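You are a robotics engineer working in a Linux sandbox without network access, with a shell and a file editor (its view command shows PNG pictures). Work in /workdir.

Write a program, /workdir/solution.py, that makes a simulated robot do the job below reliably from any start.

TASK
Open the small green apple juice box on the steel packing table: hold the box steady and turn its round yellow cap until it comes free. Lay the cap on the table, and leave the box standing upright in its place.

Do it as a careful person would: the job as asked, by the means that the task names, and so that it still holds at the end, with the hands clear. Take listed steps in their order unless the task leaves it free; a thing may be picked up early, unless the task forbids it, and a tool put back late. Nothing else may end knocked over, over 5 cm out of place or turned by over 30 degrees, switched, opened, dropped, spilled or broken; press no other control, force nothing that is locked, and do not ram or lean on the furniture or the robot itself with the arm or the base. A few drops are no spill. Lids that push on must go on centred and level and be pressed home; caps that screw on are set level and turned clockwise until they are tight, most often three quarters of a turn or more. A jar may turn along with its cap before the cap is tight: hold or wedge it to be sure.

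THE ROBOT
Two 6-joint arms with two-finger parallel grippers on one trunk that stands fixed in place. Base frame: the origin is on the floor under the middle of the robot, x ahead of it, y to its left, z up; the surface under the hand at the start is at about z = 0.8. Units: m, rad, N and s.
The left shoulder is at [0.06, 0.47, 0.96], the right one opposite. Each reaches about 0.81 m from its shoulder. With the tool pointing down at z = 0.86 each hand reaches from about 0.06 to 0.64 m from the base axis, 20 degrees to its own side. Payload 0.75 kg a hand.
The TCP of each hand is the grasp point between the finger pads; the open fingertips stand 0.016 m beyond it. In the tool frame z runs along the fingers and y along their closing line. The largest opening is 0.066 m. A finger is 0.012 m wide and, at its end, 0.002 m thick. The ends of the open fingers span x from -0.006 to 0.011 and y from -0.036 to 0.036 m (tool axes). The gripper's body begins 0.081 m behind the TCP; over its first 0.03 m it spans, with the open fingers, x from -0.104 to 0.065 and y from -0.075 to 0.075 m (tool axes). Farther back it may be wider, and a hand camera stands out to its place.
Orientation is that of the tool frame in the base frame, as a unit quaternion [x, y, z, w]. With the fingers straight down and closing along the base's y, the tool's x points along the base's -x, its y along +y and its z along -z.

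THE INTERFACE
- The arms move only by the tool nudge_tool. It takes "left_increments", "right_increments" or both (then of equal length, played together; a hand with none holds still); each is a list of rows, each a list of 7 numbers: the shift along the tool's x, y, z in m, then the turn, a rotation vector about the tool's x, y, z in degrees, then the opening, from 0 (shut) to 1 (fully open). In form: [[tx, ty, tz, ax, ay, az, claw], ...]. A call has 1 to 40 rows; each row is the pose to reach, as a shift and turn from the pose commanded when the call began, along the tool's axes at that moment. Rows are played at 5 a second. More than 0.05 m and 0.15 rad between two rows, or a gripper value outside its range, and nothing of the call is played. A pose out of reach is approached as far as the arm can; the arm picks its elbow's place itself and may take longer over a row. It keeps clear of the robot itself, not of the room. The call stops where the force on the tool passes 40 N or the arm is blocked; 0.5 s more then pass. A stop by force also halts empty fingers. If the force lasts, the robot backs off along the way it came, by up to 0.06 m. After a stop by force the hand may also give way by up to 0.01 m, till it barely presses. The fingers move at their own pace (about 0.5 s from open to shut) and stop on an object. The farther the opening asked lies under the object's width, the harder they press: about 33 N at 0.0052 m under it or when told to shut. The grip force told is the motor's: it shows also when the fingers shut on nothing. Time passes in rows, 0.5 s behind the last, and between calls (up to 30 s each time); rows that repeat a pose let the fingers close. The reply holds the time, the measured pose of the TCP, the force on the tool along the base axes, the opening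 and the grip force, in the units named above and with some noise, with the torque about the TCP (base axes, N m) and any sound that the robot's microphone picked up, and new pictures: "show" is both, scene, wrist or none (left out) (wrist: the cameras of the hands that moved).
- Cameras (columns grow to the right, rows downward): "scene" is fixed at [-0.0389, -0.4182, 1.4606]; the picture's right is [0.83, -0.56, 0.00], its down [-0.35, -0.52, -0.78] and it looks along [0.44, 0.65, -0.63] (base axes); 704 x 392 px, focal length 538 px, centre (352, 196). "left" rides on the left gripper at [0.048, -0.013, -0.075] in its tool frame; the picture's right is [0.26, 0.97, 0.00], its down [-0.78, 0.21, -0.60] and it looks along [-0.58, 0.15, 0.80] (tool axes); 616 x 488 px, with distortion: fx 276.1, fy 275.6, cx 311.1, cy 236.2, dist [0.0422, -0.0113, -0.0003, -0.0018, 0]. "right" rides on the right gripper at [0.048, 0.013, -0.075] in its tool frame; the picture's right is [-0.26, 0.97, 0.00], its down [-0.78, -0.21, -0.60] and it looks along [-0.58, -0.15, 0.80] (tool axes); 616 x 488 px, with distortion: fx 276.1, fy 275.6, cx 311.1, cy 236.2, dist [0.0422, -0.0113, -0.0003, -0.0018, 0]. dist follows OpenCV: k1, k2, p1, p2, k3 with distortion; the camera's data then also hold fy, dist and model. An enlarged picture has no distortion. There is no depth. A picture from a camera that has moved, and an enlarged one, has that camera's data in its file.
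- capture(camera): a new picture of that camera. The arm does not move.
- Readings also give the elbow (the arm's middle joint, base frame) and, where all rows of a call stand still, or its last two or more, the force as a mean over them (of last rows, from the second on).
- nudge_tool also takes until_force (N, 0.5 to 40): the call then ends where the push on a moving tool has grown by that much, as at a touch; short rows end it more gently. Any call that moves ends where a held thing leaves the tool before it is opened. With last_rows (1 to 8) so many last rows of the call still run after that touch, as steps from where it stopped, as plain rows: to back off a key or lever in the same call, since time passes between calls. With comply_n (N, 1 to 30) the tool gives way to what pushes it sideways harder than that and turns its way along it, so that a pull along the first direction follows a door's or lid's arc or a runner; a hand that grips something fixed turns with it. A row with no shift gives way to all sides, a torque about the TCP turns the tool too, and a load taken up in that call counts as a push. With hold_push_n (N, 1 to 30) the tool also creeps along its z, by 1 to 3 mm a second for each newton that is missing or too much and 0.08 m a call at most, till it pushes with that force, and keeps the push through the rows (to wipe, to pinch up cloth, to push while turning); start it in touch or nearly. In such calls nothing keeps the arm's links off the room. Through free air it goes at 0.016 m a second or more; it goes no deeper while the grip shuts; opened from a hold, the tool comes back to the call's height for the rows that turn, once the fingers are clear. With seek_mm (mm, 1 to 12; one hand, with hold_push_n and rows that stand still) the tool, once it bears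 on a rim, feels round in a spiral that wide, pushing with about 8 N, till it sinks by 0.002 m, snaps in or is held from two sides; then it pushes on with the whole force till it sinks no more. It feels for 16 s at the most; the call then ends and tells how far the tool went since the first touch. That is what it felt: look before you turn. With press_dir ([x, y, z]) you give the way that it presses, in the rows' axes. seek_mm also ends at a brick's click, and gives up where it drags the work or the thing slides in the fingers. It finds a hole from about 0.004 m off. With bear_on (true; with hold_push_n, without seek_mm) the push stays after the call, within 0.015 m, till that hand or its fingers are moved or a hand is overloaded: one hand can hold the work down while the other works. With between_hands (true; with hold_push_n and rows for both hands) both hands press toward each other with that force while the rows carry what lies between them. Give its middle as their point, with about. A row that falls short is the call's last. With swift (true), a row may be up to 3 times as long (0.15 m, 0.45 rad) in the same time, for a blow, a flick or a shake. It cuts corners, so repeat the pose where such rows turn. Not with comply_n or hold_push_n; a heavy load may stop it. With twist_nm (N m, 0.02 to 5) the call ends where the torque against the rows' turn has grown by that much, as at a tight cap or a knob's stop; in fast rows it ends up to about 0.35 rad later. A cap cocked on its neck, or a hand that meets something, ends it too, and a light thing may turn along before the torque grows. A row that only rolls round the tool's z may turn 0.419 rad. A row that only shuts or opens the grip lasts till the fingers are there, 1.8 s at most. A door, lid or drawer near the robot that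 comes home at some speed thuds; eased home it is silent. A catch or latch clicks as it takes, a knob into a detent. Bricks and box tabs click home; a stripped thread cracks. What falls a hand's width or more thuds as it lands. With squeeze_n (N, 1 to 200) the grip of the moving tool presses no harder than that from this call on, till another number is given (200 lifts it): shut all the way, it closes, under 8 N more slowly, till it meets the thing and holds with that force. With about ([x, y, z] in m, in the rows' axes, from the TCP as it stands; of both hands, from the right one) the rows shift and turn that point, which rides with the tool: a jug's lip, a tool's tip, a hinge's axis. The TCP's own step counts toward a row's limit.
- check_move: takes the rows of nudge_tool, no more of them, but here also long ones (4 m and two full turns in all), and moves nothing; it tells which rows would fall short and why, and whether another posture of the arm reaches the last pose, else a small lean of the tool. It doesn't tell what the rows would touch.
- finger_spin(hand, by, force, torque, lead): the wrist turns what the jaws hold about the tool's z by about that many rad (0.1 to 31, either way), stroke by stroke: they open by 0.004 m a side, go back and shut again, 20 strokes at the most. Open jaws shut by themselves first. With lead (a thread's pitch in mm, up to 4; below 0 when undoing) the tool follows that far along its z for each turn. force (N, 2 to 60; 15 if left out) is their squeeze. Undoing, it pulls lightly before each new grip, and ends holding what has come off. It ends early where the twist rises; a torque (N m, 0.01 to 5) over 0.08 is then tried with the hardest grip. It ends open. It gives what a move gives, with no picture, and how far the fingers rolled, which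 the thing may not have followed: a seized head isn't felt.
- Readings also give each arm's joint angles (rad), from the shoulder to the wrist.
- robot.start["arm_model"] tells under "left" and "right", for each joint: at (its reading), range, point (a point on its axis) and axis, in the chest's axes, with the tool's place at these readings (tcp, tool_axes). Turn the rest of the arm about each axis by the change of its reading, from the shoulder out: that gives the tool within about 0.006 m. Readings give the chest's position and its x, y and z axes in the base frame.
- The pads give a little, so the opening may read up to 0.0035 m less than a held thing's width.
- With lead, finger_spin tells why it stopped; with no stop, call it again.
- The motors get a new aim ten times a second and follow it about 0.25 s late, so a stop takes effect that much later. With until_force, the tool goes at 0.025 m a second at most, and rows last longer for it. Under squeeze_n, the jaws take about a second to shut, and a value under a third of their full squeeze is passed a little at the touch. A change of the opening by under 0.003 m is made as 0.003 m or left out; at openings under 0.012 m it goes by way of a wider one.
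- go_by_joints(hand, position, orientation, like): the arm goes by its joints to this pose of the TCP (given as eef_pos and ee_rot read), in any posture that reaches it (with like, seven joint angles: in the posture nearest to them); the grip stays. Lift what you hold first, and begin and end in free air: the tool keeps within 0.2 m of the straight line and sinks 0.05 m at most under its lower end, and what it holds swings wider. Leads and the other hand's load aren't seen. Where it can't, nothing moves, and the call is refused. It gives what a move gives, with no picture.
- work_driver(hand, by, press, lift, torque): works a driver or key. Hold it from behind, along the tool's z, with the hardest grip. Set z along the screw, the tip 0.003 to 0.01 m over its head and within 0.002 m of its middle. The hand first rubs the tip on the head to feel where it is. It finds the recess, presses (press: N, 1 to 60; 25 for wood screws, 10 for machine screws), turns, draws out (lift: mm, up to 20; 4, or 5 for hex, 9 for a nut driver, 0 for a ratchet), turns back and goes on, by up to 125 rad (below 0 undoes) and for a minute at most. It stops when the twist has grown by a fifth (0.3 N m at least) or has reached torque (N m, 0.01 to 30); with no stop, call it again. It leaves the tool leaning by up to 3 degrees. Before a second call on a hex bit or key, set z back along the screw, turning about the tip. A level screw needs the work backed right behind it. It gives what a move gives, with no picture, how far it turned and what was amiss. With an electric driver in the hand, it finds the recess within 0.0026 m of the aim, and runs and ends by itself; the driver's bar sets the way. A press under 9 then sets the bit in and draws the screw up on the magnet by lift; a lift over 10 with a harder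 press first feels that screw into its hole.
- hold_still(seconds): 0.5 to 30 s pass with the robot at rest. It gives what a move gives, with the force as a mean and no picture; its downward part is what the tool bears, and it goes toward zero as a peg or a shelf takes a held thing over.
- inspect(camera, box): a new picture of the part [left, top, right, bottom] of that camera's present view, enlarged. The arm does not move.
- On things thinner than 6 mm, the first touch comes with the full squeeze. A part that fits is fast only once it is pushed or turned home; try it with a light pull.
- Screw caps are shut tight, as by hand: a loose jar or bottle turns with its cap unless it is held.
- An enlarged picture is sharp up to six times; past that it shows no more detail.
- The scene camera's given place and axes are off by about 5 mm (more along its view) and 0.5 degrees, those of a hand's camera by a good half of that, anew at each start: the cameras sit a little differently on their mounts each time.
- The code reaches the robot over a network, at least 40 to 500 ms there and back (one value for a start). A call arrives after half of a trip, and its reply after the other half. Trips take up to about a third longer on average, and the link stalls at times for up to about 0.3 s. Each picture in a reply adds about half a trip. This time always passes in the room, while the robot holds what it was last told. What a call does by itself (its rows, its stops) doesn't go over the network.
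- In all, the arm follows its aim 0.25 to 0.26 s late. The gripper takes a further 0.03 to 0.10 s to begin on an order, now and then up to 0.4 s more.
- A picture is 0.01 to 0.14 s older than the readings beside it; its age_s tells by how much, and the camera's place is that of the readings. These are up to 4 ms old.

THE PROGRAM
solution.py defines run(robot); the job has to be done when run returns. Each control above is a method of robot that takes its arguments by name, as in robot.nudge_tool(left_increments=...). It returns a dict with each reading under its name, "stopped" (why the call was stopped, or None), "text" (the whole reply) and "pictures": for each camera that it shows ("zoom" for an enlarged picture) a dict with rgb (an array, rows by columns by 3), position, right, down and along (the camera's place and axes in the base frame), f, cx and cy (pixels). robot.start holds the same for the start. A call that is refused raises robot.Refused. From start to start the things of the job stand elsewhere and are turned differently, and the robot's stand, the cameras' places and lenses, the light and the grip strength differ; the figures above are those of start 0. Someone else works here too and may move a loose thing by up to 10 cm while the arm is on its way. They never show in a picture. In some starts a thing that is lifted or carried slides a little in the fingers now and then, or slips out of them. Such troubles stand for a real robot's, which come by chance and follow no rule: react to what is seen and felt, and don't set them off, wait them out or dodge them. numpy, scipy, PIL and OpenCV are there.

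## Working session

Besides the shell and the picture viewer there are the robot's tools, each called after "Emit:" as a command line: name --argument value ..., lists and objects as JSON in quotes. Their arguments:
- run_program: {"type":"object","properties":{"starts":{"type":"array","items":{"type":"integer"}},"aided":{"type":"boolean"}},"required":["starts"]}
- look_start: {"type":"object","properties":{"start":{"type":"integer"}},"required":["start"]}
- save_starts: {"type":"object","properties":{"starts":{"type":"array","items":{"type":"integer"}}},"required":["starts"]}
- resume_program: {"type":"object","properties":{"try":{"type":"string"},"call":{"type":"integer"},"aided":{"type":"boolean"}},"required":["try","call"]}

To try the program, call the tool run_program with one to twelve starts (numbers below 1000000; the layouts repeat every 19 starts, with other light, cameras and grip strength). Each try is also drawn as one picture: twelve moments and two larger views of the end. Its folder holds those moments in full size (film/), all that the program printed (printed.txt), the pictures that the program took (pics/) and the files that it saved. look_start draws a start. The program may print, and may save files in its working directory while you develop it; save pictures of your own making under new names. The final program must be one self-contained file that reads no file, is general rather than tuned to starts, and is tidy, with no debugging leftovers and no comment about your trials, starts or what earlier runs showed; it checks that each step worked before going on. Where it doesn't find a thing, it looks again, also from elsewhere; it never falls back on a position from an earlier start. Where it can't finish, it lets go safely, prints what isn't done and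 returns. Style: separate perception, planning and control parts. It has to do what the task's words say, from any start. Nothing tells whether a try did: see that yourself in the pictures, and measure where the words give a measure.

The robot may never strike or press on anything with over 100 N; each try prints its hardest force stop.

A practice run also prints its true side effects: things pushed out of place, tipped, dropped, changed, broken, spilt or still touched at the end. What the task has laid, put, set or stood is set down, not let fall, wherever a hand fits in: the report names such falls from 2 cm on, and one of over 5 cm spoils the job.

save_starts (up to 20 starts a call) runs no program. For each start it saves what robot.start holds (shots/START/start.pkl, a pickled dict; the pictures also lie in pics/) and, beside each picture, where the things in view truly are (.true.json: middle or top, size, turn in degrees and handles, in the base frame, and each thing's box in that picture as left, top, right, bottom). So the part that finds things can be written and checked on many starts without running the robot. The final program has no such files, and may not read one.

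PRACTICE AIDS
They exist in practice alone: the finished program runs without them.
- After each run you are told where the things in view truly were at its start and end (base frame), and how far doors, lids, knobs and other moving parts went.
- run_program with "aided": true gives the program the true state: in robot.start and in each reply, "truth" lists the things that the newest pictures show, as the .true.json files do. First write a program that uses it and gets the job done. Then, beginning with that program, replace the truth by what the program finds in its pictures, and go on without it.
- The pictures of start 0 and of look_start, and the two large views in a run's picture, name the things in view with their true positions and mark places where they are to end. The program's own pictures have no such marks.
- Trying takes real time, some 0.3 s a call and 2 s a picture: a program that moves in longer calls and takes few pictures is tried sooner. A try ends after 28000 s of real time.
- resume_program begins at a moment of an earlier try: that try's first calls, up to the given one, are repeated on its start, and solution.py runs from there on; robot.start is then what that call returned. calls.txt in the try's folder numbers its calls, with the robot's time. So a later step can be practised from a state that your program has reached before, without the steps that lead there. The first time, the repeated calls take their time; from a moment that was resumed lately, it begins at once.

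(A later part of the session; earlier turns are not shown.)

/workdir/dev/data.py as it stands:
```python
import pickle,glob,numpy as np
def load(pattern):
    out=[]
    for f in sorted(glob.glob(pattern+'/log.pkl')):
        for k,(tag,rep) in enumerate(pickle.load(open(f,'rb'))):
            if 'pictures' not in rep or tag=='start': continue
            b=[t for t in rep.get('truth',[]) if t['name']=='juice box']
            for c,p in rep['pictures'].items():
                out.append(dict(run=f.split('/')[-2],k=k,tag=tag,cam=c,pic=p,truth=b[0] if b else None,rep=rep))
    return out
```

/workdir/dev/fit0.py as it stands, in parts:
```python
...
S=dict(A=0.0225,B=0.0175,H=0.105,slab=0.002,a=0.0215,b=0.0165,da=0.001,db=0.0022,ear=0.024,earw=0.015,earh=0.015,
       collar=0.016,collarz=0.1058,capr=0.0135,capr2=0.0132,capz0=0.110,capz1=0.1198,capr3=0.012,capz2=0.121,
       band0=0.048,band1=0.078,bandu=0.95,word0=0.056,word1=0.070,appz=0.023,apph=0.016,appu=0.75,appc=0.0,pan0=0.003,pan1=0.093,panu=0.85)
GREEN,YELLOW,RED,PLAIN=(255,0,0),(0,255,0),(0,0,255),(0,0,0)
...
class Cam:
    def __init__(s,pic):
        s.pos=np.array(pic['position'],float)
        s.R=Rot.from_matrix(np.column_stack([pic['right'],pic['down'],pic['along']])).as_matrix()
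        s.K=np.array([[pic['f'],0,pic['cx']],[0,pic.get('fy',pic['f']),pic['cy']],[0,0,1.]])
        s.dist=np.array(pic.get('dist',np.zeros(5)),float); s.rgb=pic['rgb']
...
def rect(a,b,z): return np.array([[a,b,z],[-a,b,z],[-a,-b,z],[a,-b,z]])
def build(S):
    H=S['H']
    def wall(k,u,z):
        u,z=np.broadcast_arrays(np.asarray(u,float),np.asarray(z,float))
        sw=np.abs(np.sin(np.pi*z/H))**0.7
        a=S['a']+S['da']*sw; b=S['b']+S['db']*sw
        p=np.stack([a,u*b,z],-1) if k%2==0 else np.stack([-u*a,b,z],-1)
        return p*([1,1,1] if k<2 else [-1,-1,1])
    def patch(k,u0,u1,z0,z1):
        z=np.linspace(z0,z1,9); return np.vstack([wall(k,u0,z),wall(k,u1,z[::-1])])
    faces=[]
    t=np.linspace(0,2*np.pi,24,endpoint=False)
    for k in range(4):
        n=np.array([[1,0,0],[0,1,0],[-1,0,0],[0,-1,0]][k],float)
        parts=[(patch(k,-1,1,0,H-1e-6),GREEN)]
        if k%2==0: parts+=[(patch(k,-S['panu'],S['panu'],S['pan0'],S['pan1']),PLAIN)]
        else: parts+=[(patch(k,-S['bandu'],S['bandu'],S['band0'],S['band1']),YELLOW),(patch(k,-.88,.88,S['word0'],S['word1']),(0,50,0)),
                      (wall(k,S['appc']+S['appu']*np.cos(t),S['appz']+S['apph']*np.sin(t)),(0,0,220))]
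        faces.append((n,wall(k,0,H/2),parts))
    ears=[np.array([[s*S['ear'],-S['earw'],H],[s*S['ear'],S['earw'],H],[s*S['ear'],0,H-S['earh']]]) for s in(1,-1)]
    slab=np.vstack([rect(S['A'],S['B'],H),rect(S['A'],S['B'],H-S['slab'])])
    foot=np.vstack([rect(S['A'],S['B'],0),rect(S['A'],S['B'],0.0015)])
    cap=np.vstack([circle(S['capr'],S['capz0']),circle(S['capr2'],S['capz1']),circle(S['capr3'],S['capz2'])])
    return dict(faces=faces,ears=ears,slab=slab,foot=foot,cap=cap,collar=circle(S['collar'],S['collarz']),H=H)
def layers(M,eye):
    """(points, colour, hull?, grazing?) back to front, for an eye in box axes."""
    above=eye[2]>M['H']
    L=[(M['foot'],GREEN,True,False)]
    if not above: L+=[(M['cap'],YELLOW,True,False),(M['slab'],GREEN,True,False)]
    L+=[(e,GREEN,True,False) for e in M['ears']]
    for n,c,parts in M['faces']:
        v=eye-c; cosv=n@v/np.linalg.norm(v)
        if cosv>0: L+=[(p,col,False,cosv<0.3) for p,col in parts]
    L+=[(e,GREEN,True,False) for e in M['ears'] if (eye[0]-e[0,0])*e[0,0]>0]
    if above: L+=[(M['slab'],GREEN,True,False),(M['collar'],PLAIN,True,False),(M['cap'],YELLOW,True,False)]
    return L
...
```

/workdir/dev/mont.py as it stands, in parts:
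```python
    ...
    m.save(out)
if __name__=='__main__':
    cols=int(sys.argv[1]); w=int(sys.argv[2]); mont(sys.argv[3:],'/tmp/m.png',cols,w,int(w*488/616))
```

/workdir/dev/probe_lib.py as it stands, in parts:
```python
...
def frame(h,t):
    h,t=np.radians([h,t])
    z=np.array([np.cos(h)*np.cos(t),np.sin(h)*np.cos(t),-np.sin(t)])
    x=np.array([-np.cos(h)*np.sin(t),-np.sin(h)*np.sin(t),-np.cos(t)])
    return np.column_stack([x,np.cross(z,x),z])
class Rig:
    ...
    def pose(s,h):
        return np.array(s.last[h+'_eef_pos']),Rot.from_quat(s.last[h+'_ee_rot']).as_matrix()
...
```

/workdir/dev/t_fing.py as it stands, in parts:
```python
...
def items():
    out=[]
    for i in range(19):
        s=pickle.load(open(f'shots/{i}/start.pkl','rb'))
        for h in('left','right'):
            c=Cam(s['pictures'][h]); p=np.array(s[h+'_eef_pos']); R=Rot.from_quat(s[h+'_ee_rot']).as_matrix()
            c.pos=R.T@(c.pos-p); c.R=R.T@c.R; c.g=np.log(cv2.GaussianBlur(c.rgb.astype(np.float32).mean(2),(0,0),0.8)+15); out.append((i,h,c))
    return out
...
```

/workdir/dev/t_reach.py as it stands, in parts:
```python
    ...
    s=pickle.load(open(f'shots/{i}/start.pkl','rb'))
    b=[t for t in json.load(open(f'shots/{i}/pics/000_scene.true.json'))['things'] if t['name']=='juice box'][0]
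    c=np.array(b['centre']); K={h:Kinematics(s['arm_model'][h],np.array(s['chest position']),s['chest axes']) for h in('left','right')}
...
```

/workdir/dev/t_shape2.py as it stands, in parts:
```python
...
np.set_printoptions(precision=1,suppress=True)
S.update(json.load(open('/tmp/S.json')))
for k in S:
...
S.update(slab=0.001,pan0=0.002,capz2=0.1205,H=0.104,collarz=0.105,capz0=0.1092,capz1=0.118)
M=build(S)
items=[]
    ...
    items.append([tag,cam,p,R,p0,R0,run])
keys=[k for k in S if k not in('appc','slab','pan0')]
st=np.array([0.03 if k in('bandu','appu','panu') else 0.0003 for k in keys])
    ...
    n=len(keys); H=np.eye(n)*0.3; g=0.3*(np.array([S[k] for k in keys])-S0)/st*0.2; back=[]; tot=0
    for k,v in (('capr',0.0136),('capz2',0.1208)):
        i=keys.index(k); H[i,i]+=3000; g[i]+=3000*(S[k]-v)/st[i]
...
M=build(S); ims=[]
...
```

View /tmp/m.png

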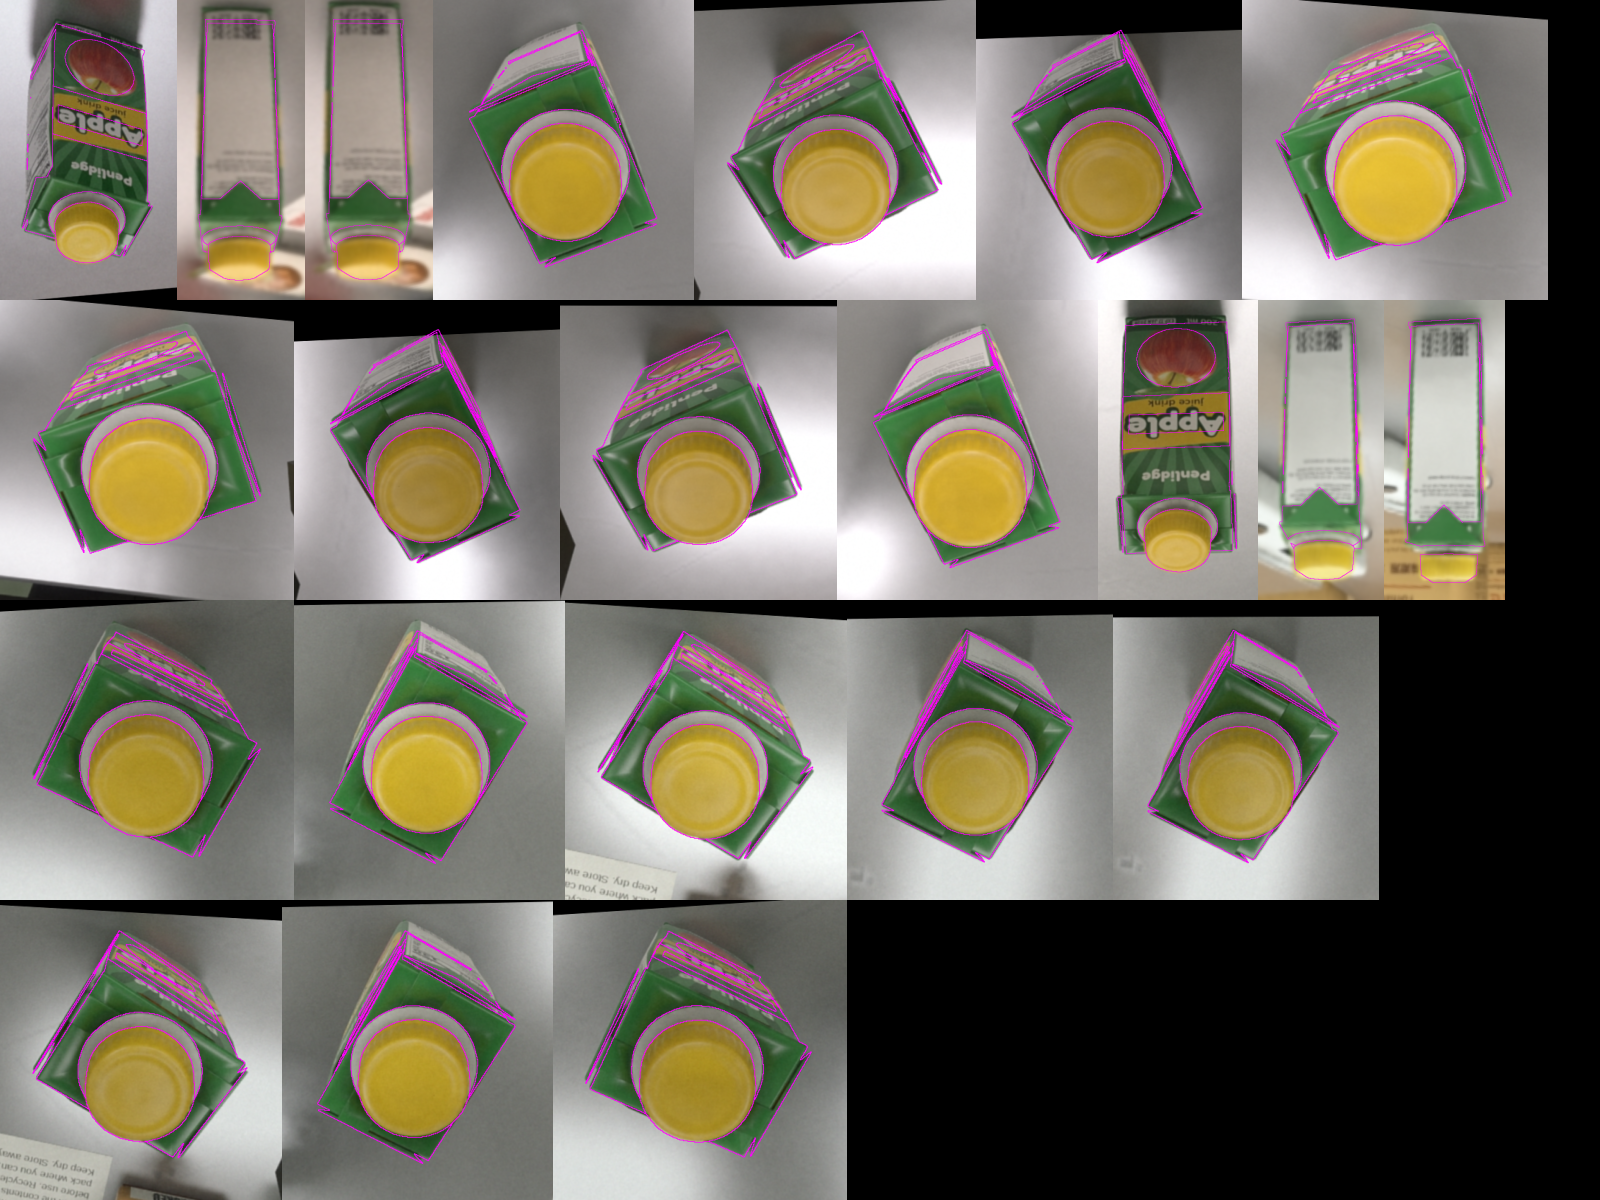

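```bash
cd /workdir && python3 - <<'EOF'
s=open('dev/fit0.py').read()
a=s.index("    def wall(k,u,z):"); b=s.index("    faces=[]")
s=s[:a]+'''    def wall(k,u,z):
        u,z=np.broadcast_arrays(np.asarray(u,float),np.asarray(z,float))
        sw=np.abs(np.sin(np.pi*z/H))**0.7
        a=S['a']+S['dc']*sw; b=S['b']+S['dd']*sw; pil=sw*(1-u**2)
        p=np.stack([a+S['da']*pil,u*b,z],-1) if k%2==0 else np.stack([-u*a,b+S['db']*pil,z],-1)
        return p*([1,1,1] if k<2 else [-1,-1,1])
    def patch(k,u0,u1,z0,z1):
        z=np.linspace(z0,z1,9); u=np.linspace(u0,u1,5)[1:-1]
        return np.vstack([wall(k,u0,z),wall(k,u,z1),wall(k,u1,z[::-1]),wall(k,u[::-1],z0)])
    body=np.vstack([wall(k,u,np.linspace(S['z0'],H,9)) for k in range(4) for u in(-1,-.5,0,.5)])
'''+s[b:]
s=s.replace("parts=[(patch(k,-1,1,0,H-1e-6),GREEN)]","parts=[(patch(k,-1,1,S['z0'],H-1e-6),GREEN)]")
s=s.replace("foot=np.vstack([rect(S['A'],S['B'],0),rect(S['A'],S['B'],0.0015)])","foot=body")
s=s.replace("L=[(M['foot'],GREEN,True,False)]\n    if not above: L+=[(M['cap'],YELLOW,True,False),(M['slab'],GREEN,True,False)]",
 "L=[] if above else [(M['cap'],YELLOW,True,False),(M['slab'],GREEN,True,False)]\n    L+=[(M['foot'],(160,0,0),True,eye[2]-M['H']>1.5*np.hypot(*eye[:2]))]")
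s=s.replace("pan0=0.003,","dc=0.0005,dd=0.0003,z0=0.001,pan0=0.003,")
open('dev/fit0.py','w').write(s)
s=open('dev/t_shape2.py').read()
a=s.index("S.update(json"); b=s.index("M=build(S)")
s=s[:a]+"S.update(A=.0219,B=.0169,H=.105,slab=.001,a=.0212,b=.016,da=.0012,db=.0022,ear=.0235,earw=.016,earh=.0155,collar=.0162,collarz=.1062,capr=.0136,capr2=.013,capz0=.110,capz1=.1192,capr3=.0115,capz2=.121,band0=.046,band1=.0773,bandu=.99,word0=.0575,word1=.068,appz=.0226,apph=.0185,appu=.77,pan0=.004,pan1=.0965,panu=.95)\n"+s[b:]
s=s.replace("('appc','slab','pan0')","('appc','slab','capz2','capr3','capz0','bandu')").replace("(('capr',0.0136),('capz2',0.1208))","(('capr',0.0136),('capz1',0.1192))").replace("S2.json","S3.json")
open('dev/t_shape3.py','w').write(s)
EOF
export OMP_NUM_THREADS=1; time timeout 550 python3 dev/t_shape3.py
```

```text
17655.348 {'A': 0.0221, 'B': 0.0169, 'H': 0.1053, 'slab': 0.001, 'a': 0.0207, 'b': 0.0154, 'da': 0.0003, 'db': 0.0021, 'ear': 0.0235, 'earw': 0.016, 'earh': 0.0155, 'collar': 0.0163, 'collarz': 0.1065, 'capr': 0.0136, 'capr2': 0.013, 'capz0': 0.11, 'capz1': 0.1192, 'capr3': 0.0115, 'capz2': 0.121, 'band0': 0.0473, 'band1': 0.0782, 'bandu': 0.99, 'word0': 0.0585, 'word1': 0.0692, 'appz': 0.0237, 'apph': 0.0188, 'appu': 0.7598, 'appc': 0.0, 'dc': 0.0018, 'dd': 0.0001, 'z0': 0.0024, 'pan0': 0.004, 'pan1': 0.0969, 'panu': 0.9863}
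003_start1 scene [ 1.6 -3.8 -3.6] [ 0.2 -0.2  0.5]
003_start1 top40z [-3.8  2.6  2.6] [-0.1  5.2  2.2]
003_start10 scene [ 2.1 20.   1.4] [0.3 0.5 0.4]
003_start10 side100 [20.1 -3.8  1.5] [-1.1  1.1 -3. ]
003_start10 top40z [ 2.6  2.3 -2.5] [0.1 2.3 4.3]
003_start10 side50 [19.1 -4.2  1.9] [-0.8  1.4 -3.5]
003_start13 scene [ 16.2 -22.8 -14. ] [-0.7 -0.   0.1]
003_start13 side100 [ 6.3  1.1 -2.2] [ 1.2  3.6 -1.8]
003_start13 top40z [ 3.6 -0.3 -3.1] [-2.7  1.4  2.5]
003_start13 side50 [ 5.1  2.1 -1.3] [ 0.9  3.4 -4.5]
003_start2 scene [ 1.6  9.4 -6.3] [-0.   0.3  0.5]
003_start2 side100 [-10.7   7.3  -8.7] [-0.3 -0.1 -0.6]
003_start2 top40z [-2.8 -9.6  8.8] [-2.9 -2.6  2. ]
003_start2 side50 [-8.2  9.7 -7.4] [-4.4  0.3 -8.7]
003_start6 scene [-15.7  -5.8   0.5] [-0.3  0.3  0.3]
003_start6 side100 [-1.2 -0.8 -4.6] [-2.3 -0.9  1.8]
003_start6 top40z [ 4.  -2.9  1. ] [ 0.1 -2.7 -2.3]
003_start6 side50 [-0.3  0.8 -4.6] [-2.1 -0.7  1.4]
003_start7 scene [7.  5.5 1.7] [ 0.3 -0.1  0. ]
003_start7 side100 [6.3 4.6 0.3] [2.5 2.1 2.9]
003_start7 top40z [ 4.1 -4.9 -1.2] [-1.8 -1.2 -2.3]
003_start7 side50 [6.5 4.1 0.1] [1.9 1.5 2.5]
004_start0 scene [ 9.7 10.5 -8.1] [ 0.1 -0.   0.4]
004_start0 side170 [ 8.9 -4.1  2.3] [-1.7 -0.2  4.1]
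004_start0 side130 [ 7.5 -0.3  2.3] [-0.2  0.7  4.1]
004_start0 topz [ 3.6 -3.8 -1.2] [-2.4 -0.3 -1.2]
004_start0 topz [ 2.  -5.  -1.7] [-2.   1.8 -1.2]
004_start0 topz [ 2.6 -6.4 -1.2] [-3.4  0.2 -1.1]
004_start0 topz [ 4.7 -5.7 -1. ] [-1.4  0.8 -1.9]
004_start0 topz [ 4.3 -5.6 -0.9] [-1.6  0.3 -2. ]
004_start0 topz [ 2.9 -5.7 -1.2] [-4.1  0.3 -1.1]
004_start0 topz [ 2.  -4.5 -1.6] [-2.1  1.9 -1.1]
004_start0 topz [ 3.6 -3.4 -1. ] [-2.1 -0.4 -1.1]
004_start12 scene [-1.2  1.6 -0.7] [0.  0.2 0.6]
004_start12 side170 [ 2.8  1.6 -3.4] [-0.5  4.7 -0.3]
004_start12 side130 [ 9.2  5.  15.7] [ 4.   2.9 -0.3]
004_start12 topz [ 2.3  1.3 -4.4] [-0.5  1.4  4.2]
004_start12 topz [-0.   1.3 -4.2] [-1.4 -0.8  3.6]
004_start12 topz [ 0.1 -0.9 -5.3] [-1.5  0.6  4.3]
004_start12 topz [ 1.9 -1.2 -4.8] [-0.7 -0.6  3.6]
004_start12 topz [ 1.9 -0.9 -4.5] [-0.8 -0.5  3.6]
004_start12 topz [-0.2 -1.  -5.1] [-1.3  0.1  4.3]
004_start12 topz [-0.3  1.  -4.2] [-1.1 -0.6  3.7]
004_start12 topz [ 2.3  1.1 -3.9] [-0.7  0.9  4.3]
real	1m25.173s
user	1m24.478s
sys	0m1.221s
```

```bash
cd /workdir && cat > dev/a_head.py <<'EOF'
"""Open the green apple juice box.

One hand holds the box by its sides while the other unscrews the cap from above and lays it on the
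table. The arms' readings are only roughly true, so each hand steers by what its own camera sees.
"""

from dataclasses import dataclass, replace

import cv2
import numpy as np
from scipy.ndimage import map_coordinates
from scipy.spatial.transform import Rotation

SIDES = ("left", "right")
UP = np.array([0.0, 0.0, 1.0])
TABLE_Z = 0.80

FULL_OPENING = 0.066
FINGERTIP = 0.016

BOX_HALF = np.array([0.024, 0.019])
BOX_HEIGHT = 0.1053
CAP_RADIUS = 0.0136
CAP_BOTTOM = 0.110
CAP_TOP = 0.121


class Unfinished(Exception):
    """A step could not be done."""


def unit(vector):
    return vector / np.linalg.norm(vector)


def turn(rotation_vector):
    return Rotation.from_rotvec(rotation_vector).as_matrix()


def turn_of(matrix):
    return Rotation.from_matrix(matrix).as_rotvec()


def wrapped(angle, period=2 * np.pi):
    return (angle + period / 2) % period - period / 2


def bearing(vector):
    return np.arctan2(vector[1], vector[0])


def level(angle):
    """The horizontal unit vector with this bearing."""
    return np.array([np.cos(angle), np.sin(angle), 0.0])


@dataclass(frozen=True)
class Pose:
    """A position, and axes as the columns of a matrix, in the base frame."""

    position: np.ndarray
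    axes: np.ndarray

    def at(self, local):
        return self.position + np.asarray(local) @ self.axes.T

    def local(self, point):
        return (np.asarray(point) - self.position) @ self.axes

    def shifted(self, shift):
        return Pose(self.position + shift, self.axes)

    def moved(self, twist, pivot=(0.0, 0.0, 0.0)):
        """Shifted by twist[:3] and turned by twist[3:] about a point given in its own axes."""
        axes = turn(twist[3:]) @ self.axes
        return Pose(self.at(pivot) + twist[:3] - axes @ pivot, axes)

    def twist_to(self, other):
        return np.r_[other.position - self.position, turn_of(other.axes @ self.axes.T)]

    def carries(self, inner):
        """The base-frame pose of something given in this pose's axes."""
        return Pose(self.at(inner.position), self.axes @ inner.axes)

    def sees(self, other):
        """Another pose, expressed in this pose's axes."""
        return Pose(self.local(other.position), self.axes.T @ other.axes)


def upright(position, yaw):
    return Pose(np.asarray(position, float), turn(yaw * UP))


EOF
cat > dev/b_see.py <<'EOF'
# ----------------------------------------------------------------------------------------------
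# Perception
# ----------------------------------------------------------------------------------------------

GREEN, YELLOW, RED, PLAIN = (255, 0, 0), (0, 255, 0), (0, 0, 220), (0, 0, 0)
EDGE_GREEN, LETTERED_YELLOW = (160, 0, 0), (0, 50, 0)
BOX_MIDDLE = np.array([0.0, 0.0, 0.08])


def ramp(value, zero, one):
    return np.clip((value - zero) / (one - zero), 0, 1)


def colour_classes(rgb):
    """How green, how yellow and how red each pixel is, from 0 to 1."""
    r, g, b = np.moveaxis(rgb.astype(np.float32) + 6, 2, 0)
    hue, strength = (g - b) / np.maximum(r - b, 1), (r - b) / r
    green = ramp((g - np.maximum(r, b)) / g, 0.08, 0.28)
    yellow = ramp(strength, 0.25, 0.5) * ramp(hue, 0.58, 0.70) * ramp(hue, 1.3, 1.1)
    red = ramp(strength, 0.2, 0.4) * ramp(hue, 0.4, 0.2)
    return np.dstack([green, yellow, red]).astype(np.float32)


def blurred(image, sigma):
    return cv2.GaussianBlur(image, (0, 0), sigma)


def ring(radius, z):
    angles = np.linspace(0, 2 * np.pi, 40, endpoint=False)
    return np.column_stack([radius * np.cos(angles), radius * np.sin(angles), np.full(40, z)])


def rectangle(half_x, half_y, z):
    return np.array([[half_x, half_y, z], [-half_x, half_y, z], [-half_x, -half_y, z], [half_x, -half_y, z]])


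@dataclass(frozen=True)
class Camera:
    """A picture with its camera's pose and lens, and the solids known to block its view."""

    rgb: np.ndarray
    pose: Pose
    focal: np.ndarray
    centre: np.ndarray
    distortion: np.ndarray
    blockers: tuple = ()

    @staticmethod
    def of(picture):
        axes = np.column_stack([picture["right"], picture["down"], picture["along"]])
        return Camera(
            picture["rgb"],
            Pose(np.array(picture["position"], float), turn(turn_of(axes))),
            np.array([picture["f"], picture.get("fy", picture["f"])]),
            np.array([picture["cx"], picture["cy"]]) - 0.5,
            np.array(picture.get("dist", np.zeros(5)), float),
        )

    @property
    def size(self):
        return np.array(self.rgb.shape[1::-1])

    def project(self, points):
        local = self.pose.local(points)
        x, y = np.moveaxis(local[..., :2] / np.maximum(local[..., 2:], 1e-3), -1, 0)
        k1, k2, p1, p2 = self.distortion[:4]
        r2 = np.minimum(x * x + y * y, 2.5)
        gain = 1 + k1 * r2 + k2 * r2 * r2
        u = x * gain + 2 * p1 * x * y + p2 * (r2 + 2 * x * x)
        v = y * gain + 2 * p2 * x * y + p1 * (r2 + 2 * y * y)
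        return np.stack([u, v], -1) * self.focal + self.centre

    def at_height(self, pixel, z):
        """Where a pixel's ray meets a level plane, or None."""
        ideal = ((np.asarray(pixel, float) - self.centre) / self.focal).reshape(1, 1, 2)
        ray = self.pose.axes @ np.r_[cv2.undistortPoints(ideal, np.eye(3), self.distortion).ravel(), 1.0]
        if ray[2] > -0.05 or self.pose.position[2] < z:
            return None
        return self.pose.position + ray * (z - self.pose.position[2]) / ray[2]

    def sample(self, image, points):
        """The image's values at a grid of points, and which of the points are in the picture."""
        pixels = self.project(points).clip(-1e4, 1e4).astype(np.float32)
        inside = np.all((pixels >= 0) & (pixels <= self.size - 1), axis=-1)
        return cv2.remap(image, pixels, None, cv2.INTER_LINEAR), inside


class BoxModel:
    """The juice box as flat coloured patches; origin under its middle, x along its wide faces."""

    def __init__(self, capped=True):
        self.top = np.vstack([rectangle(0.0221, 0.0169, z) for z in (BOX_HEIGHT, BOX_HEIGHT - 0.001)])
        self.ears = [
            np.array([[x, -0.016, BOX_HEIGHT], [x, 0.016, BOX_HEIGHT], [x, 0, BOX_HEIGHT - 0.0155]])
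            for x in (0.0235, -0.0235)
        ]
        self.collar = ring(0.0163, 0.1065)
        if capped:
            rings = ring(CAP_RADIUS, CAP_BOTTOM), ring(0.013, 0.1192), ring(0.0115, CAP_TOP)
        else:
            rings = ring(0.011, 0.1065), ring(0.011, 0.118)
        self.spout = np.vstack(rings), YELLOW if capped else PLAIN
        heights = np.linspace(0.0024, BOX_HEIGHT, 9)
        self.body = np.vstack([self._wall(k, u, heights) for k in range(4) for u in (-1, -0.5, 0, 0.5)])
        self.faces = [(level(k * np.pi / 2), self._wall(k, 0, BOX_HEIGHT / 2), self._print(k)) for k in range(4)]

    @staticmethod
    def _wall(face, across, z):
        """Points on one of the four slightly bulging walls; across runs from -1 to 1."""
        across, z = np.broadcast_arrays(np.asarray(across, float), np.asarray(z, float))
        swell = np.abs(np.sin(np.pi * z / BOX_HEIGHT)) ** 0.7
        half_x, half_y, pillow = 0.0207 + 0.0018 * swell, 0.0155, swell * (1 - across**2)
        if face % 2:
            points = np.stack([-across * half_x, half_y + 0.0021 * pillow, z], -1)
        else:
            points = np.stack([half_x + 0.0003 * pillow, across * half_y, z], -1)
        return points * ([1, 1, 1] if face < 2 else [-1, -1, 1])

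    def _band(self, face, half, low, high):
        z, across = np.linspace(low, high, 9), np.linspace(-half, half, 5)[1:-1]
        edges = (-half, z), (across, high), (half, z[::-1]), (across[::-1], low)
        return np.vstack([self._wall(face, *edge) for edge in edges])

    def _print(self, face):
        ground = self._band(face, 1, 0.0024, BOX_HEIGHT), GREEN
        if face % 2 == 0:
            return [ground, (self._band(face, 0.985, 0.004, 0.0969), PLAIN)]
        apple = ring(1, 0)
        return [
            ground,
            (self._band(face, 0.99, 0.0473, 0.0782), YELLOW),
            (self._band(face, 0.88, 0.0585, 0.0692), LETTERED_YELLOW),
            (self._wall(face, 0.76 * apple[:, 0], 0.0237 + 0.0188 * apple[:, 1]), RED),
        ]

    def layers(self, eye):
        """(points, colour, washed out by glare at a grazing view) from back to front."""
        lid = [(self.top, GREEN, False), (self.collar, PLAIN, False), (*self.spout, False)]
        height = eye[2] - BOX_HEIGHT
        layers = [] if height > 0 else lid[::-1]
        layers.append((self.body, EDGE_GREEN, height > 1.5 * np.hypot(*eye[:2])))
        layers += [(ear, GREEN, False) for ear in self.ears]
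        for normal, middle, patches in self.faces:
            facing = normal @ unit(eye - middle)
            if facing > 0:
                layers += [(points, colour, facing < 0.3) for points, colour in patches]
        layers += [(ear, GREEN, False) for ear in self.ears if (eye[0] - ear[0, 0]) * ear[0, 0] > 0]
        return layers + lid if height > 0 else layers


CAPPED_BOX, OPEN_BOX = BoxModel(True), BoxModel(False)


class Window:
    """An undistorted cut-out of a picture round a box pose, in which drawings of the box are compared."""

    def __init__(self, camera, box, pixels, margin):
        eye = camera.pose.position
        corners = box.at(np.vstack([rectangle(*BOX_HALF, 0), rectangle(*BOX_HALF, CAP_TOP)]))
        along = unit(box.at(BOX_MIDDLE) - eye)
        right = unit(np.cross(along, box.axes[:, 2]))
        self.pose = Pose(eye, np.column_stack([right, np.cross(along, right), along]))
        flat = self._flat(corners).clip(-1.5, 1.5)
        span = np.sqrt(np.prod(np.ptp(flat, axis=0)))
        low, high = flat.min(0) - margin * span, flat.max(0) + margin * span
        self.focal = pixels / np.sqrt(np.prod(high - low))
        self.size = 4 * np.ceil((high - low) * self.focal / 4).astype(int)
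        self.low = low
        grid = np.dstack(np.meshgrid(*(np.arange(2 * n) + 0.5 for n in self.size))) / (2 * self.focal) + low
        self.rgb, inside = camera.sample(
            blurred(camera.rgb, 0.6), self.pose.at(np.dstack([grid, np.ones(grid.shape[:2])]))
        )
        self.colours = colour_classes(self.rgb)
        hidden = self._paint([(solid, (255, 0, 0)) for solid in camera.blockers], 2, 1)[..., 0]
        self.visible = inside * (1 - hidden)

    def _flat(self, points):
        local = self.pose.local(points)
        return local[:, :2] / np.maximum(local[:, 2:], 0.005)

    def _shrunk(self, image, scale):
        return cv2.resize(image, [int(n * scale) for n in self.size], interpolation=cv2.INTER_AREA)

    def _paint(self, solids, scale, fine=4):
        width, height = (self.size * scale * fine).astype(int)
        canvas = np.zeros((height, width, 3), np.uint8)
        for points, colour in solids:
            pixels = (self._flat(points) - self.low) * self.focal * scale * fine - 0.5
            cv2.fillPoly(canvas, [cv2.convexHull(np.round(16 * pixels).astype(np.int32))], colour, shift=4)
        return self._shrunk(canvas, scale).astype(np.float32) / 255

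    def seen(self, scale):
        return self._shrunk(self.colours, scale)

    def drawn(self, model, box, scale):
        layers = model.layers(box.local(self.pose.position))
        return self._paint([(box.at(points), colour) for points, colour, _ in layers], scale)

    def in_view(self, scale):
        return self._shrunk(self.visible, scale)

    def unglared(self, model, box, scale):
        layers = model.layers(box.local(self.pose.position))
        glare = self._paint([(box.at(points), (255 * int(washed), 0, 0)) for points, _, washed in layers], scale)
        return 1 - cv2.dilate(glare[..., 0], np.ones((3, 3)))

    def weights(self, model, box, scale):
        return (self.in_view(scale) * self.unglared(model, box, scale))[..., None]

    def pixel_size(self, box, scale):
        return self.pose.local(box.at(BOX_MIDDLE))[2] / (self.focal * scale)

    def yellow_share(self, solid):
        """Which share of a solid's visible outline is yellow, and which share of it is visible."""
        region = self._paint([(solid, (255, 0, 0))], 1)[..., 0]
        shown = region * self.in_view(1)
        return (shown * self.seen(1)[..., 1]).sum() / (shown.sum() + 1e-6), shown.sum() / (region.sum() + 1e-6)


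@dataclass(frozen=True)
class Sighting:
    """A fitted box pose; match is 1 where drawing and picture agree fully, 0 where not at all."""

    pose: Pose
    match: float
    window: Window

    @property
    def good(self):
        return self.match > 0.7


def best_placement(camera, model, guesses, margin):
    """The guess, slid sideways in the picture, whose drawing covers the seen colours best."""
    window = Window(camera, guesses[0], 110 * (1 + margin), margin)
    in_view = window.in_view(0.5)
    seen = blurred(window.seen(0.5) * in_view[..., None], 1.2)
    scored = []
    for guess in guesses:
        drawn = window.drawn(model, guess, 0.5) * window.unglared(model, guess, 0.5)[..., None]
        drawn = blurred(drawn, 1.2)
        x, y, width, height = cv2.boundingRect((drawn.max(2) > 0.02).astype(np.uint8))
        if width == 0:
            continue
        drawn = drawn[y : y + height, x : x + width]
        gain = 2.5 * cv2.matchTemplate(seen, drawn, cv2.TM_CCORR)
        gain -= cv2.matchTemplate(in_view, (drawn**2).sum(2), cv2.TM_CCORR)
        _, score, _, corner = cv2.minMaxLoc(gain)
        shift = window.pose.axes[:, :2] @ np.subtract(corner, (x, y)) * window.pixel_size(guess, 0.5)
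        scored.append((score, guess.shifted(shift)))
    return max(scored, key=lambda item: item[0])[1] if scored else guesses[0]


def fit_box(camera, model, box, expected, spread):
    """Refine a box pose, coarse to fine; spread tells how far it may stray from the expected one."""
    for margin, scale in ((0.3, 0.25), (0.2, 0.5), (0.15, 1.0)):
        window = Window(camera, box, 160, margin)
        seen, weights = window.seen(scale), window.weights(model, box, scale)
        steps = 0.7 * window.pixel_size(box, scale) * np.array([1, 1, 1, 25, 25, 40])

        def misfit(pose):
            return blurred((window.drawn(model, pose, scale) - seen) * weights, 1.0).ravel()

        for _ in range(8):
            error = misfit(box)
            slopes = np.column_stack(
                [misfit(box.moved(d, BOX_MIDDLE)) - misfit(box.moved(-d, BOX_MIDDLE)) for d in np.diag(steps)]
            ) / (2 * steps)
            trusted = slopes / (1 + (error[:, None] / 0.5) ** 2)
            stray = expected.twist_to(box)
            stray[:3] = box.at(BOX_MIDDLE) - expected.at(BOX_MIDDLE)
            normal = trusted.T @ slopes + np.diag(spread**-2.0 + 0.003 / steps**2)
            change = -np.linalg.solve(normal, trusted.T @ error + stray / spread**2)
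            change /= max(1.0, np.abs(change / steps).max() / 8)
            box = box.moved(change, BOX_MIDDLE)
            if np.abs(change / steps).max() < 0.1:
                break
    whole = blurred(window.drawn(model, box, 1) * window.unglared(model, box, 1)[..., None], 1.5)
    drawn, seen = blurred(window.drawn(model, box, 1) * weights, 1.5), blurred(seen * weights, 1.5)
    seen *= cv2.dilate((whole.max(2) > 0.02).astype(np.uint8), np.ones((9, 9)))[..., None]
    match = (drawn * seen).sum() / np.sqrt((drawn**2).sum() * (seen**2).sum() + 1e-6)
    shown = drawn.sum() / (whole.sum() + 1e-6)
    return Sighting(box, float(match * min(1.0, shown / 0.5)), window)


def box_candidates(camera):
    """Places on the table under green patches that have yellow close by, the likeliest first."""
    colours = colour_classes(blurred(camera.rgb, 0.7))
    painted = ((colours[..., 0] > 0.5) | (colours[..., 1] > 0.7)).astype(np.uint8)
    count, labels, _, middles = cv2.connectedComponentsWithStats(cv2.dilate(painted, np.ones((7, 7))))
    green, yellow = (np.bincount(labels.ravel(), colours[..., k].ravel(), count) for k in (0, 1))
    places = []
    for k in 1 + np.argsort(-(green * yellow)[1:]):
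        point = camera.at_height(middles[k], TABLE_Z + BOX_MIDDLE[2])
        if green[k] > 12 and point is not None and 0.1 < point[0] < 0.75 and abs(point[1]) < 0.6:
            places.append(point - BOX_MIDDLE)
    return places[:3]


def fingertip_outline(opening):
    """Points along the outline of both fingertips as a hand camera sees it, with their directions."""
    points, directions = [], []
    for side in (1, -1):
        heel = np.array([-0.0018, side * opening / 2, FINGERTIP])
        toe = np.array([0.008, side * opening / 2, FINGERTIP])
        back = toe + [0, side * 0.0016, 0]
        edges = (heel + [-0.0043, 0, -0.025], heel), (heel, toe), (back, back + [0.004, side * 0.009, -0.02])
        for first, last in edges:
            points.append(first + np.linspace(0.08, 0.92, 12)[:, None] * (last - first))
            directions.append(np.tile(side * (last - first), (12, 1)))
    return np.vstack(points), np.vstack(directions)


def finger_solids(opening):
    """Generous hulls of the two fingers, in tool axes."""
    sections = (FINGERTIP + 0.001, -0.003, 0.009, 0.003), (-0.04, -0.013, 0.021, 0.028)
    return [
        np.array([[x, side * (opening / 2 + y), z] for z, *xs, thick in sections for x in xs for y in (-0.001, thick)])
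        for side in (1, -1)
    ]


def mount_error(camera, opening):
    """How far a hand camera (posed in tool axes) sits from its stated place, and how sure that is."""
    points, directions = fingertip_outline(opening)
    tangents = camera.project(points + 0.01 * directions) - camera.project(points)
    outward = (tangents / np.linalg.norm(tangents, axis=1, keepdims=True))[:, ::-1] * [1, -1]
    light = np.log(blurred(camera.rgb.astype(np.float32).mean(2), 0.8) + 15)
    error = np.zeros(3)
    for span, count, width in ((0.01, 21, 2.5), (0.0015, 11, 1.2), (0.0004, 9, 1.2)):
        line = np.linspace(-span, span, count)
        trials = error + np.stack(np.meshgrid(line, line, line), -1).reshape(-1, 3)
        pixels = camera.project(points - trials[:, None])
        outer, inner = (
            map_coordinates(light, (pixels + way * width * outward).T[::-1], order=1, mode="nearest") for way in (1, -1)
        )
        contrast = np.tanh((outer - inner) / 0.6).mean(0)
        error = trials[contrast.argmax()]
    return error, contrast.max()


EOF
cat > dev/t_see.py <<'EOF'
import sys,time,json,pickle; sys.path.insert(0,'dev')
exec(open('dev/a_head.py').read()+open('dev/b_see.py').read())
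from data import load
from fit0 import sheet
np.set_printoptions(precision=1,suppress=True,linewidth=200)
def overlay(s,model=CAPPED_BOX):
    w=s.window; im=w.rgb.copy(); r=w.drawn(model,s.pose,2)
    im[w.visible<.5]//=2
    im[cv2.morphologyEx(r,cv2.MORPH_GRADIENT,np.ones((2,2))).max(2)>0.4]=(255,0,255); return im
if __name__=='__main__':
  for i in range(19):
    st=pickle.load(open(f'shots/{i}/start.pkl','rb'))
    b=[t for t in json.load(open(f'shots/{i}/pics/000_scene.true.json'))['things'] if t['name']=='juice box'][0]
    out=''
    for name in('scene','left','right'):
        cam=Camera.of(st['pictures'][name]); t=time.time()
        if name!='scene':
            tool=Pose(np.array(st[name+'_eef_pos']),Rotation.from_quat(st[name+'_ee_rot']).as_matrix())
            e,q=mount_error(replace(cam,pose=tool.sees(cam.pose)),.066)
            cam=replace(cam,pose=cam.pose.shifted(tool.axes@e),blockers=tuple(tool.at(s) for s in finger_solids(.066)))
            out+=' mount %s %.2f'%(e*1e3,q)
        for p in box_candidates(cam):
            g=best_placement(cam,CAPPED_BOX,[upright(p,a) for a in np.radians(np.arange(0,180,15))],0.6)
            g=upright(cam.at_height(cam.project(g.at(BOX_MIDDLE)),TABLE_Z+.08)-BOX_MIDDLE,bearing(g.axes[:,0]))
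            s=fit_box(cam,CAPPED_BOX,g,g,np.array([1,1,1e-4,1e-3,1e-3,1]) if name=='scene' else np.array([1,1,.01,.03,.03,1]))
            out+=' | %s %s yaw %.0f m %.2f'%(name[0],(s.pose.at(BOX_MIDDLE)-[*b['centre'][:2],.88])*1e3,np.degrees(wrapped(bearing(s.pose.axes[:,0])-np.radians(b['yaw']),np.pi)),s.match)
    print(i,out)
EOF
export OMP_NUM_THREADS=1; time timeout 550 python3 dev/t_see.py
```

```text
0  | s [ 4.8  3.9 -0. ] yaw 3 m 0.90 mount [0.2 0.2 0.6] 0.82 | l [-3.  -6.1  4.4] yaw 2 m 0.98 mount [-2.  -1.1  0.7] 0.78 | r [  8.1 -11.1  -8.1] yaw -3 m 0.98
1  | s [-1.2 -0.6 -0. ] yaw 3 m 0.92 | s [-1.2 -0.6 -0. ] yaw 3 m 0.92 mount [-1.8  3.4  0.5] 0.80 | l [21.8  5.2  1.3] yaw -11 m 0.21 mount [-0.2 -1.1  2. ] 0.84 | r [ -3.6  11.4 -16.4] yaw 6 m 0.94
2  | s [-2.9  4.4 -0. ] yaw 4 m 0.89 mount [-4.6 -0.4  6.9] 0.76 | l [29.5 13.8  0. ] yaw 72 m 0.00 mount [-2.7 -3.   1.9] 0.71 | r [ 14.  -12.4  -0.6] yaw -59 m 0.35
3  | s [-0.1 -3.5 -0.1] yaw 1 m 0.91 | s [-0.3 -3.4  0. ] yaw 1 m 0.91 | s [287.8   7.2  -0. ] yaw -50 m 0.42 mount [ 0.4  2.8 -2.9] 0.81 | l [ 2.7 14.7 -9.3] yaw -1 m 0.87 mount [-1.   0.2  1.2] 0.79
4  | s [-5.1  5.  -0. ] yaw 4 m 0.89 mount [0.5 0.1 1.2] 0.84 | l [ 7.9 -2.2  4. ] yaw 2 m 0.96 mount [-0.7 -0.5  1.5] 0.79 | r [13.2  5.1  5.8] yaw -1 m 0.95
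5  | s [11.8  1.6 -0. ] yaw 3 m 0.94 mount [ 1.   1.1 -1.7] 0.74 | l [ 9.2 24.5  2.4] yaw 2 m 0.55 | l [ 9.3 24.5  2.3] yaw 3 m 0.53 mount [-2.3 -1.   4.9] 0.76 | r [-9.   7.4 -0.5] yaw 3 m 0.86
6  | s [-16.   -6.2  -0. ] yaw 2 m 0.94 mount [0.4 0.1 0.4] 0.76 mount [-1.7  0.9 -1.6] 0.79
7  | s [ 7.4  6.9 -0. ] yaw 1 m 0.94 mount [ 2.4 -2.   0.1] 0.73 | l [-1.6 -4.4 -2.1] yaw -2 m 0.44 | l [-2.  -4.2 -1.1] yaw -3 m 0.44 mount [-1.1  2.6 -1.2] 0.80 | r [ 11.4 -12.2  -7.8] yaw -2 m 0.95 | r [ 10.  -12.4  -6.5] yaw -40 m 0.90
8  | s [-12.3  12.8   0. ] yaw 3 m 0.91 mount [-0.9 -2.3 -2.2] 0.75 mount [ 2.1 -2.  -1.4] 0.73
9  | s [-21.2  -7.4  -0. ] yaw -1 m 0.91 mount [-2.9  0.1  3.1] 0.74 | l [-9.4 -8.9  6.1] yaw -4 m 1.00 | l [-9.3 -9.1  5.6] yaw -4 m 1.00 | l [ 120.2 -117.4    0. ] yaw -50 m 0.00 mount [-0.6  1.1 -3. ] 0.71 | r [-1.1 -1.6 -8.6] yaw -87 m 0.87 | r [  96.5 -168.6  -31.5] yaw 66 m 0.57 | r [ 254.7 -196.5  -27.9] yaw 60 m 0.50
10  | s [ 1.4 23.5 -0. ] yaw 3 m 0.93 mount [ 3.4 -0.4 -4.3] 0.77 | l [-2.9 12.5 -1.7] yaw 1 m 0.64 mount [ 1.8  2.  -3.2] 0.80 | r [-7.7  0.1  2.7] yaw 5 m 0.93
11  | s [-0.7 -6.1 -0. ] yaw -1 m 0.88 | s [-0.7 -6.  -0. ] yaw -2 m 0.87 mount [ 1.8 -0.9 -2. ] 0.80 | l [-7.7 -3.2  8.3] yaw -1 m 0.87 | l [-7.1 -3.9  7.4] yaw -1 m 0.87 mount [ 3.6 -1.7 -8. ] 0.75 | r [16.2 -5.5 -7.2] yaw -1 m 0.92
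12  | s [-0.6  0.4 -0.1] yaw 0 m 0.85 mount [-1.4  1.7 -3.9] 0.70 | l [10.8  5.1  0.6] yaw 7 m 0.94 mount [ 2.6 -2.7 -2.5] 0.80 | r [ -1.  -12.6  -0.5] yaw -2 m 0.99
13  | s [13.5  2.9  0. ] yaw 18 m 0.78 mount [-3.3  0.1  3.5] 0.74 | l [-2.6  7.4  8.7] yaw 4 m 0.75 mount [-0.1 -0.3 -2.4] 0.77 | r [ 9.8 -5.1 -9.4] yaw -7 m 0.93
14  | s [  7.9 -16.8  -0. ] yaw 2 m 0.94 mount [-1.5 -2.8  2.4] 0.67 | l [22.7 37.5  0.5] yaw 30 m 0.00 mount [-1.9  2.5  2.7] 0.71 | r [-4.2 -7.4 -9.4] yaw 6 m 0.99 | r [ 215.3 -199.1  -21.9] yaw -10 m 0.43
15  | s [-9.6 -2.4 -0. ] yaw 2 m 0.93 mount [-2.  -1.3  0.6] 0.78 mount [ 4.   0.  -7.5] 0.75 | r [-8.2 -7.   1.9] yaw -11 m 0.07
16  | s [  2.2 -14.6   0. ] yaw 1 m 0.89 mount [ 3.  -0.1 -4.6] 0.77 | l [ -7.3 -28.4  17.8] yaw 1 m 0.94 mount [ 2.4  1.9 -4.3] 0.76 | r [ 16.  -16.6 -13.1] yaw 3 m 0.97
17  | s [ -1.7 -11.7   0. ] yaw 3 m 0.91 mount [1.  0.8 0.8] 0.74 | l [-0.7  9.5 -5.9] yaw 5 m 0.12 mount [-2.2 -2.5 -3.6] 0.70 | r [14.  -6.5  0. ] yaw -44 m 0.00
18  | s [ 1.7 10.1 -0.1] yaw 3 m 0.92 mount [6.  0.5 0.4] 0.75 | l [-3.3  7.8 -2.8] yaw 1 m 0.99 | l [-2.9  7.2 -3.1] yaw 1 m 0.99 mount [-2.6 -2.5 -2. ] 0.79 | r [  7.4 -12.3 -11.1] yaw -8 m 0.46 | r [  4.3 -16.2  -4. ] yaw -9 m 0.45
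real	0m29.912s
user	0m28.835s
sys	0m1.121s
```

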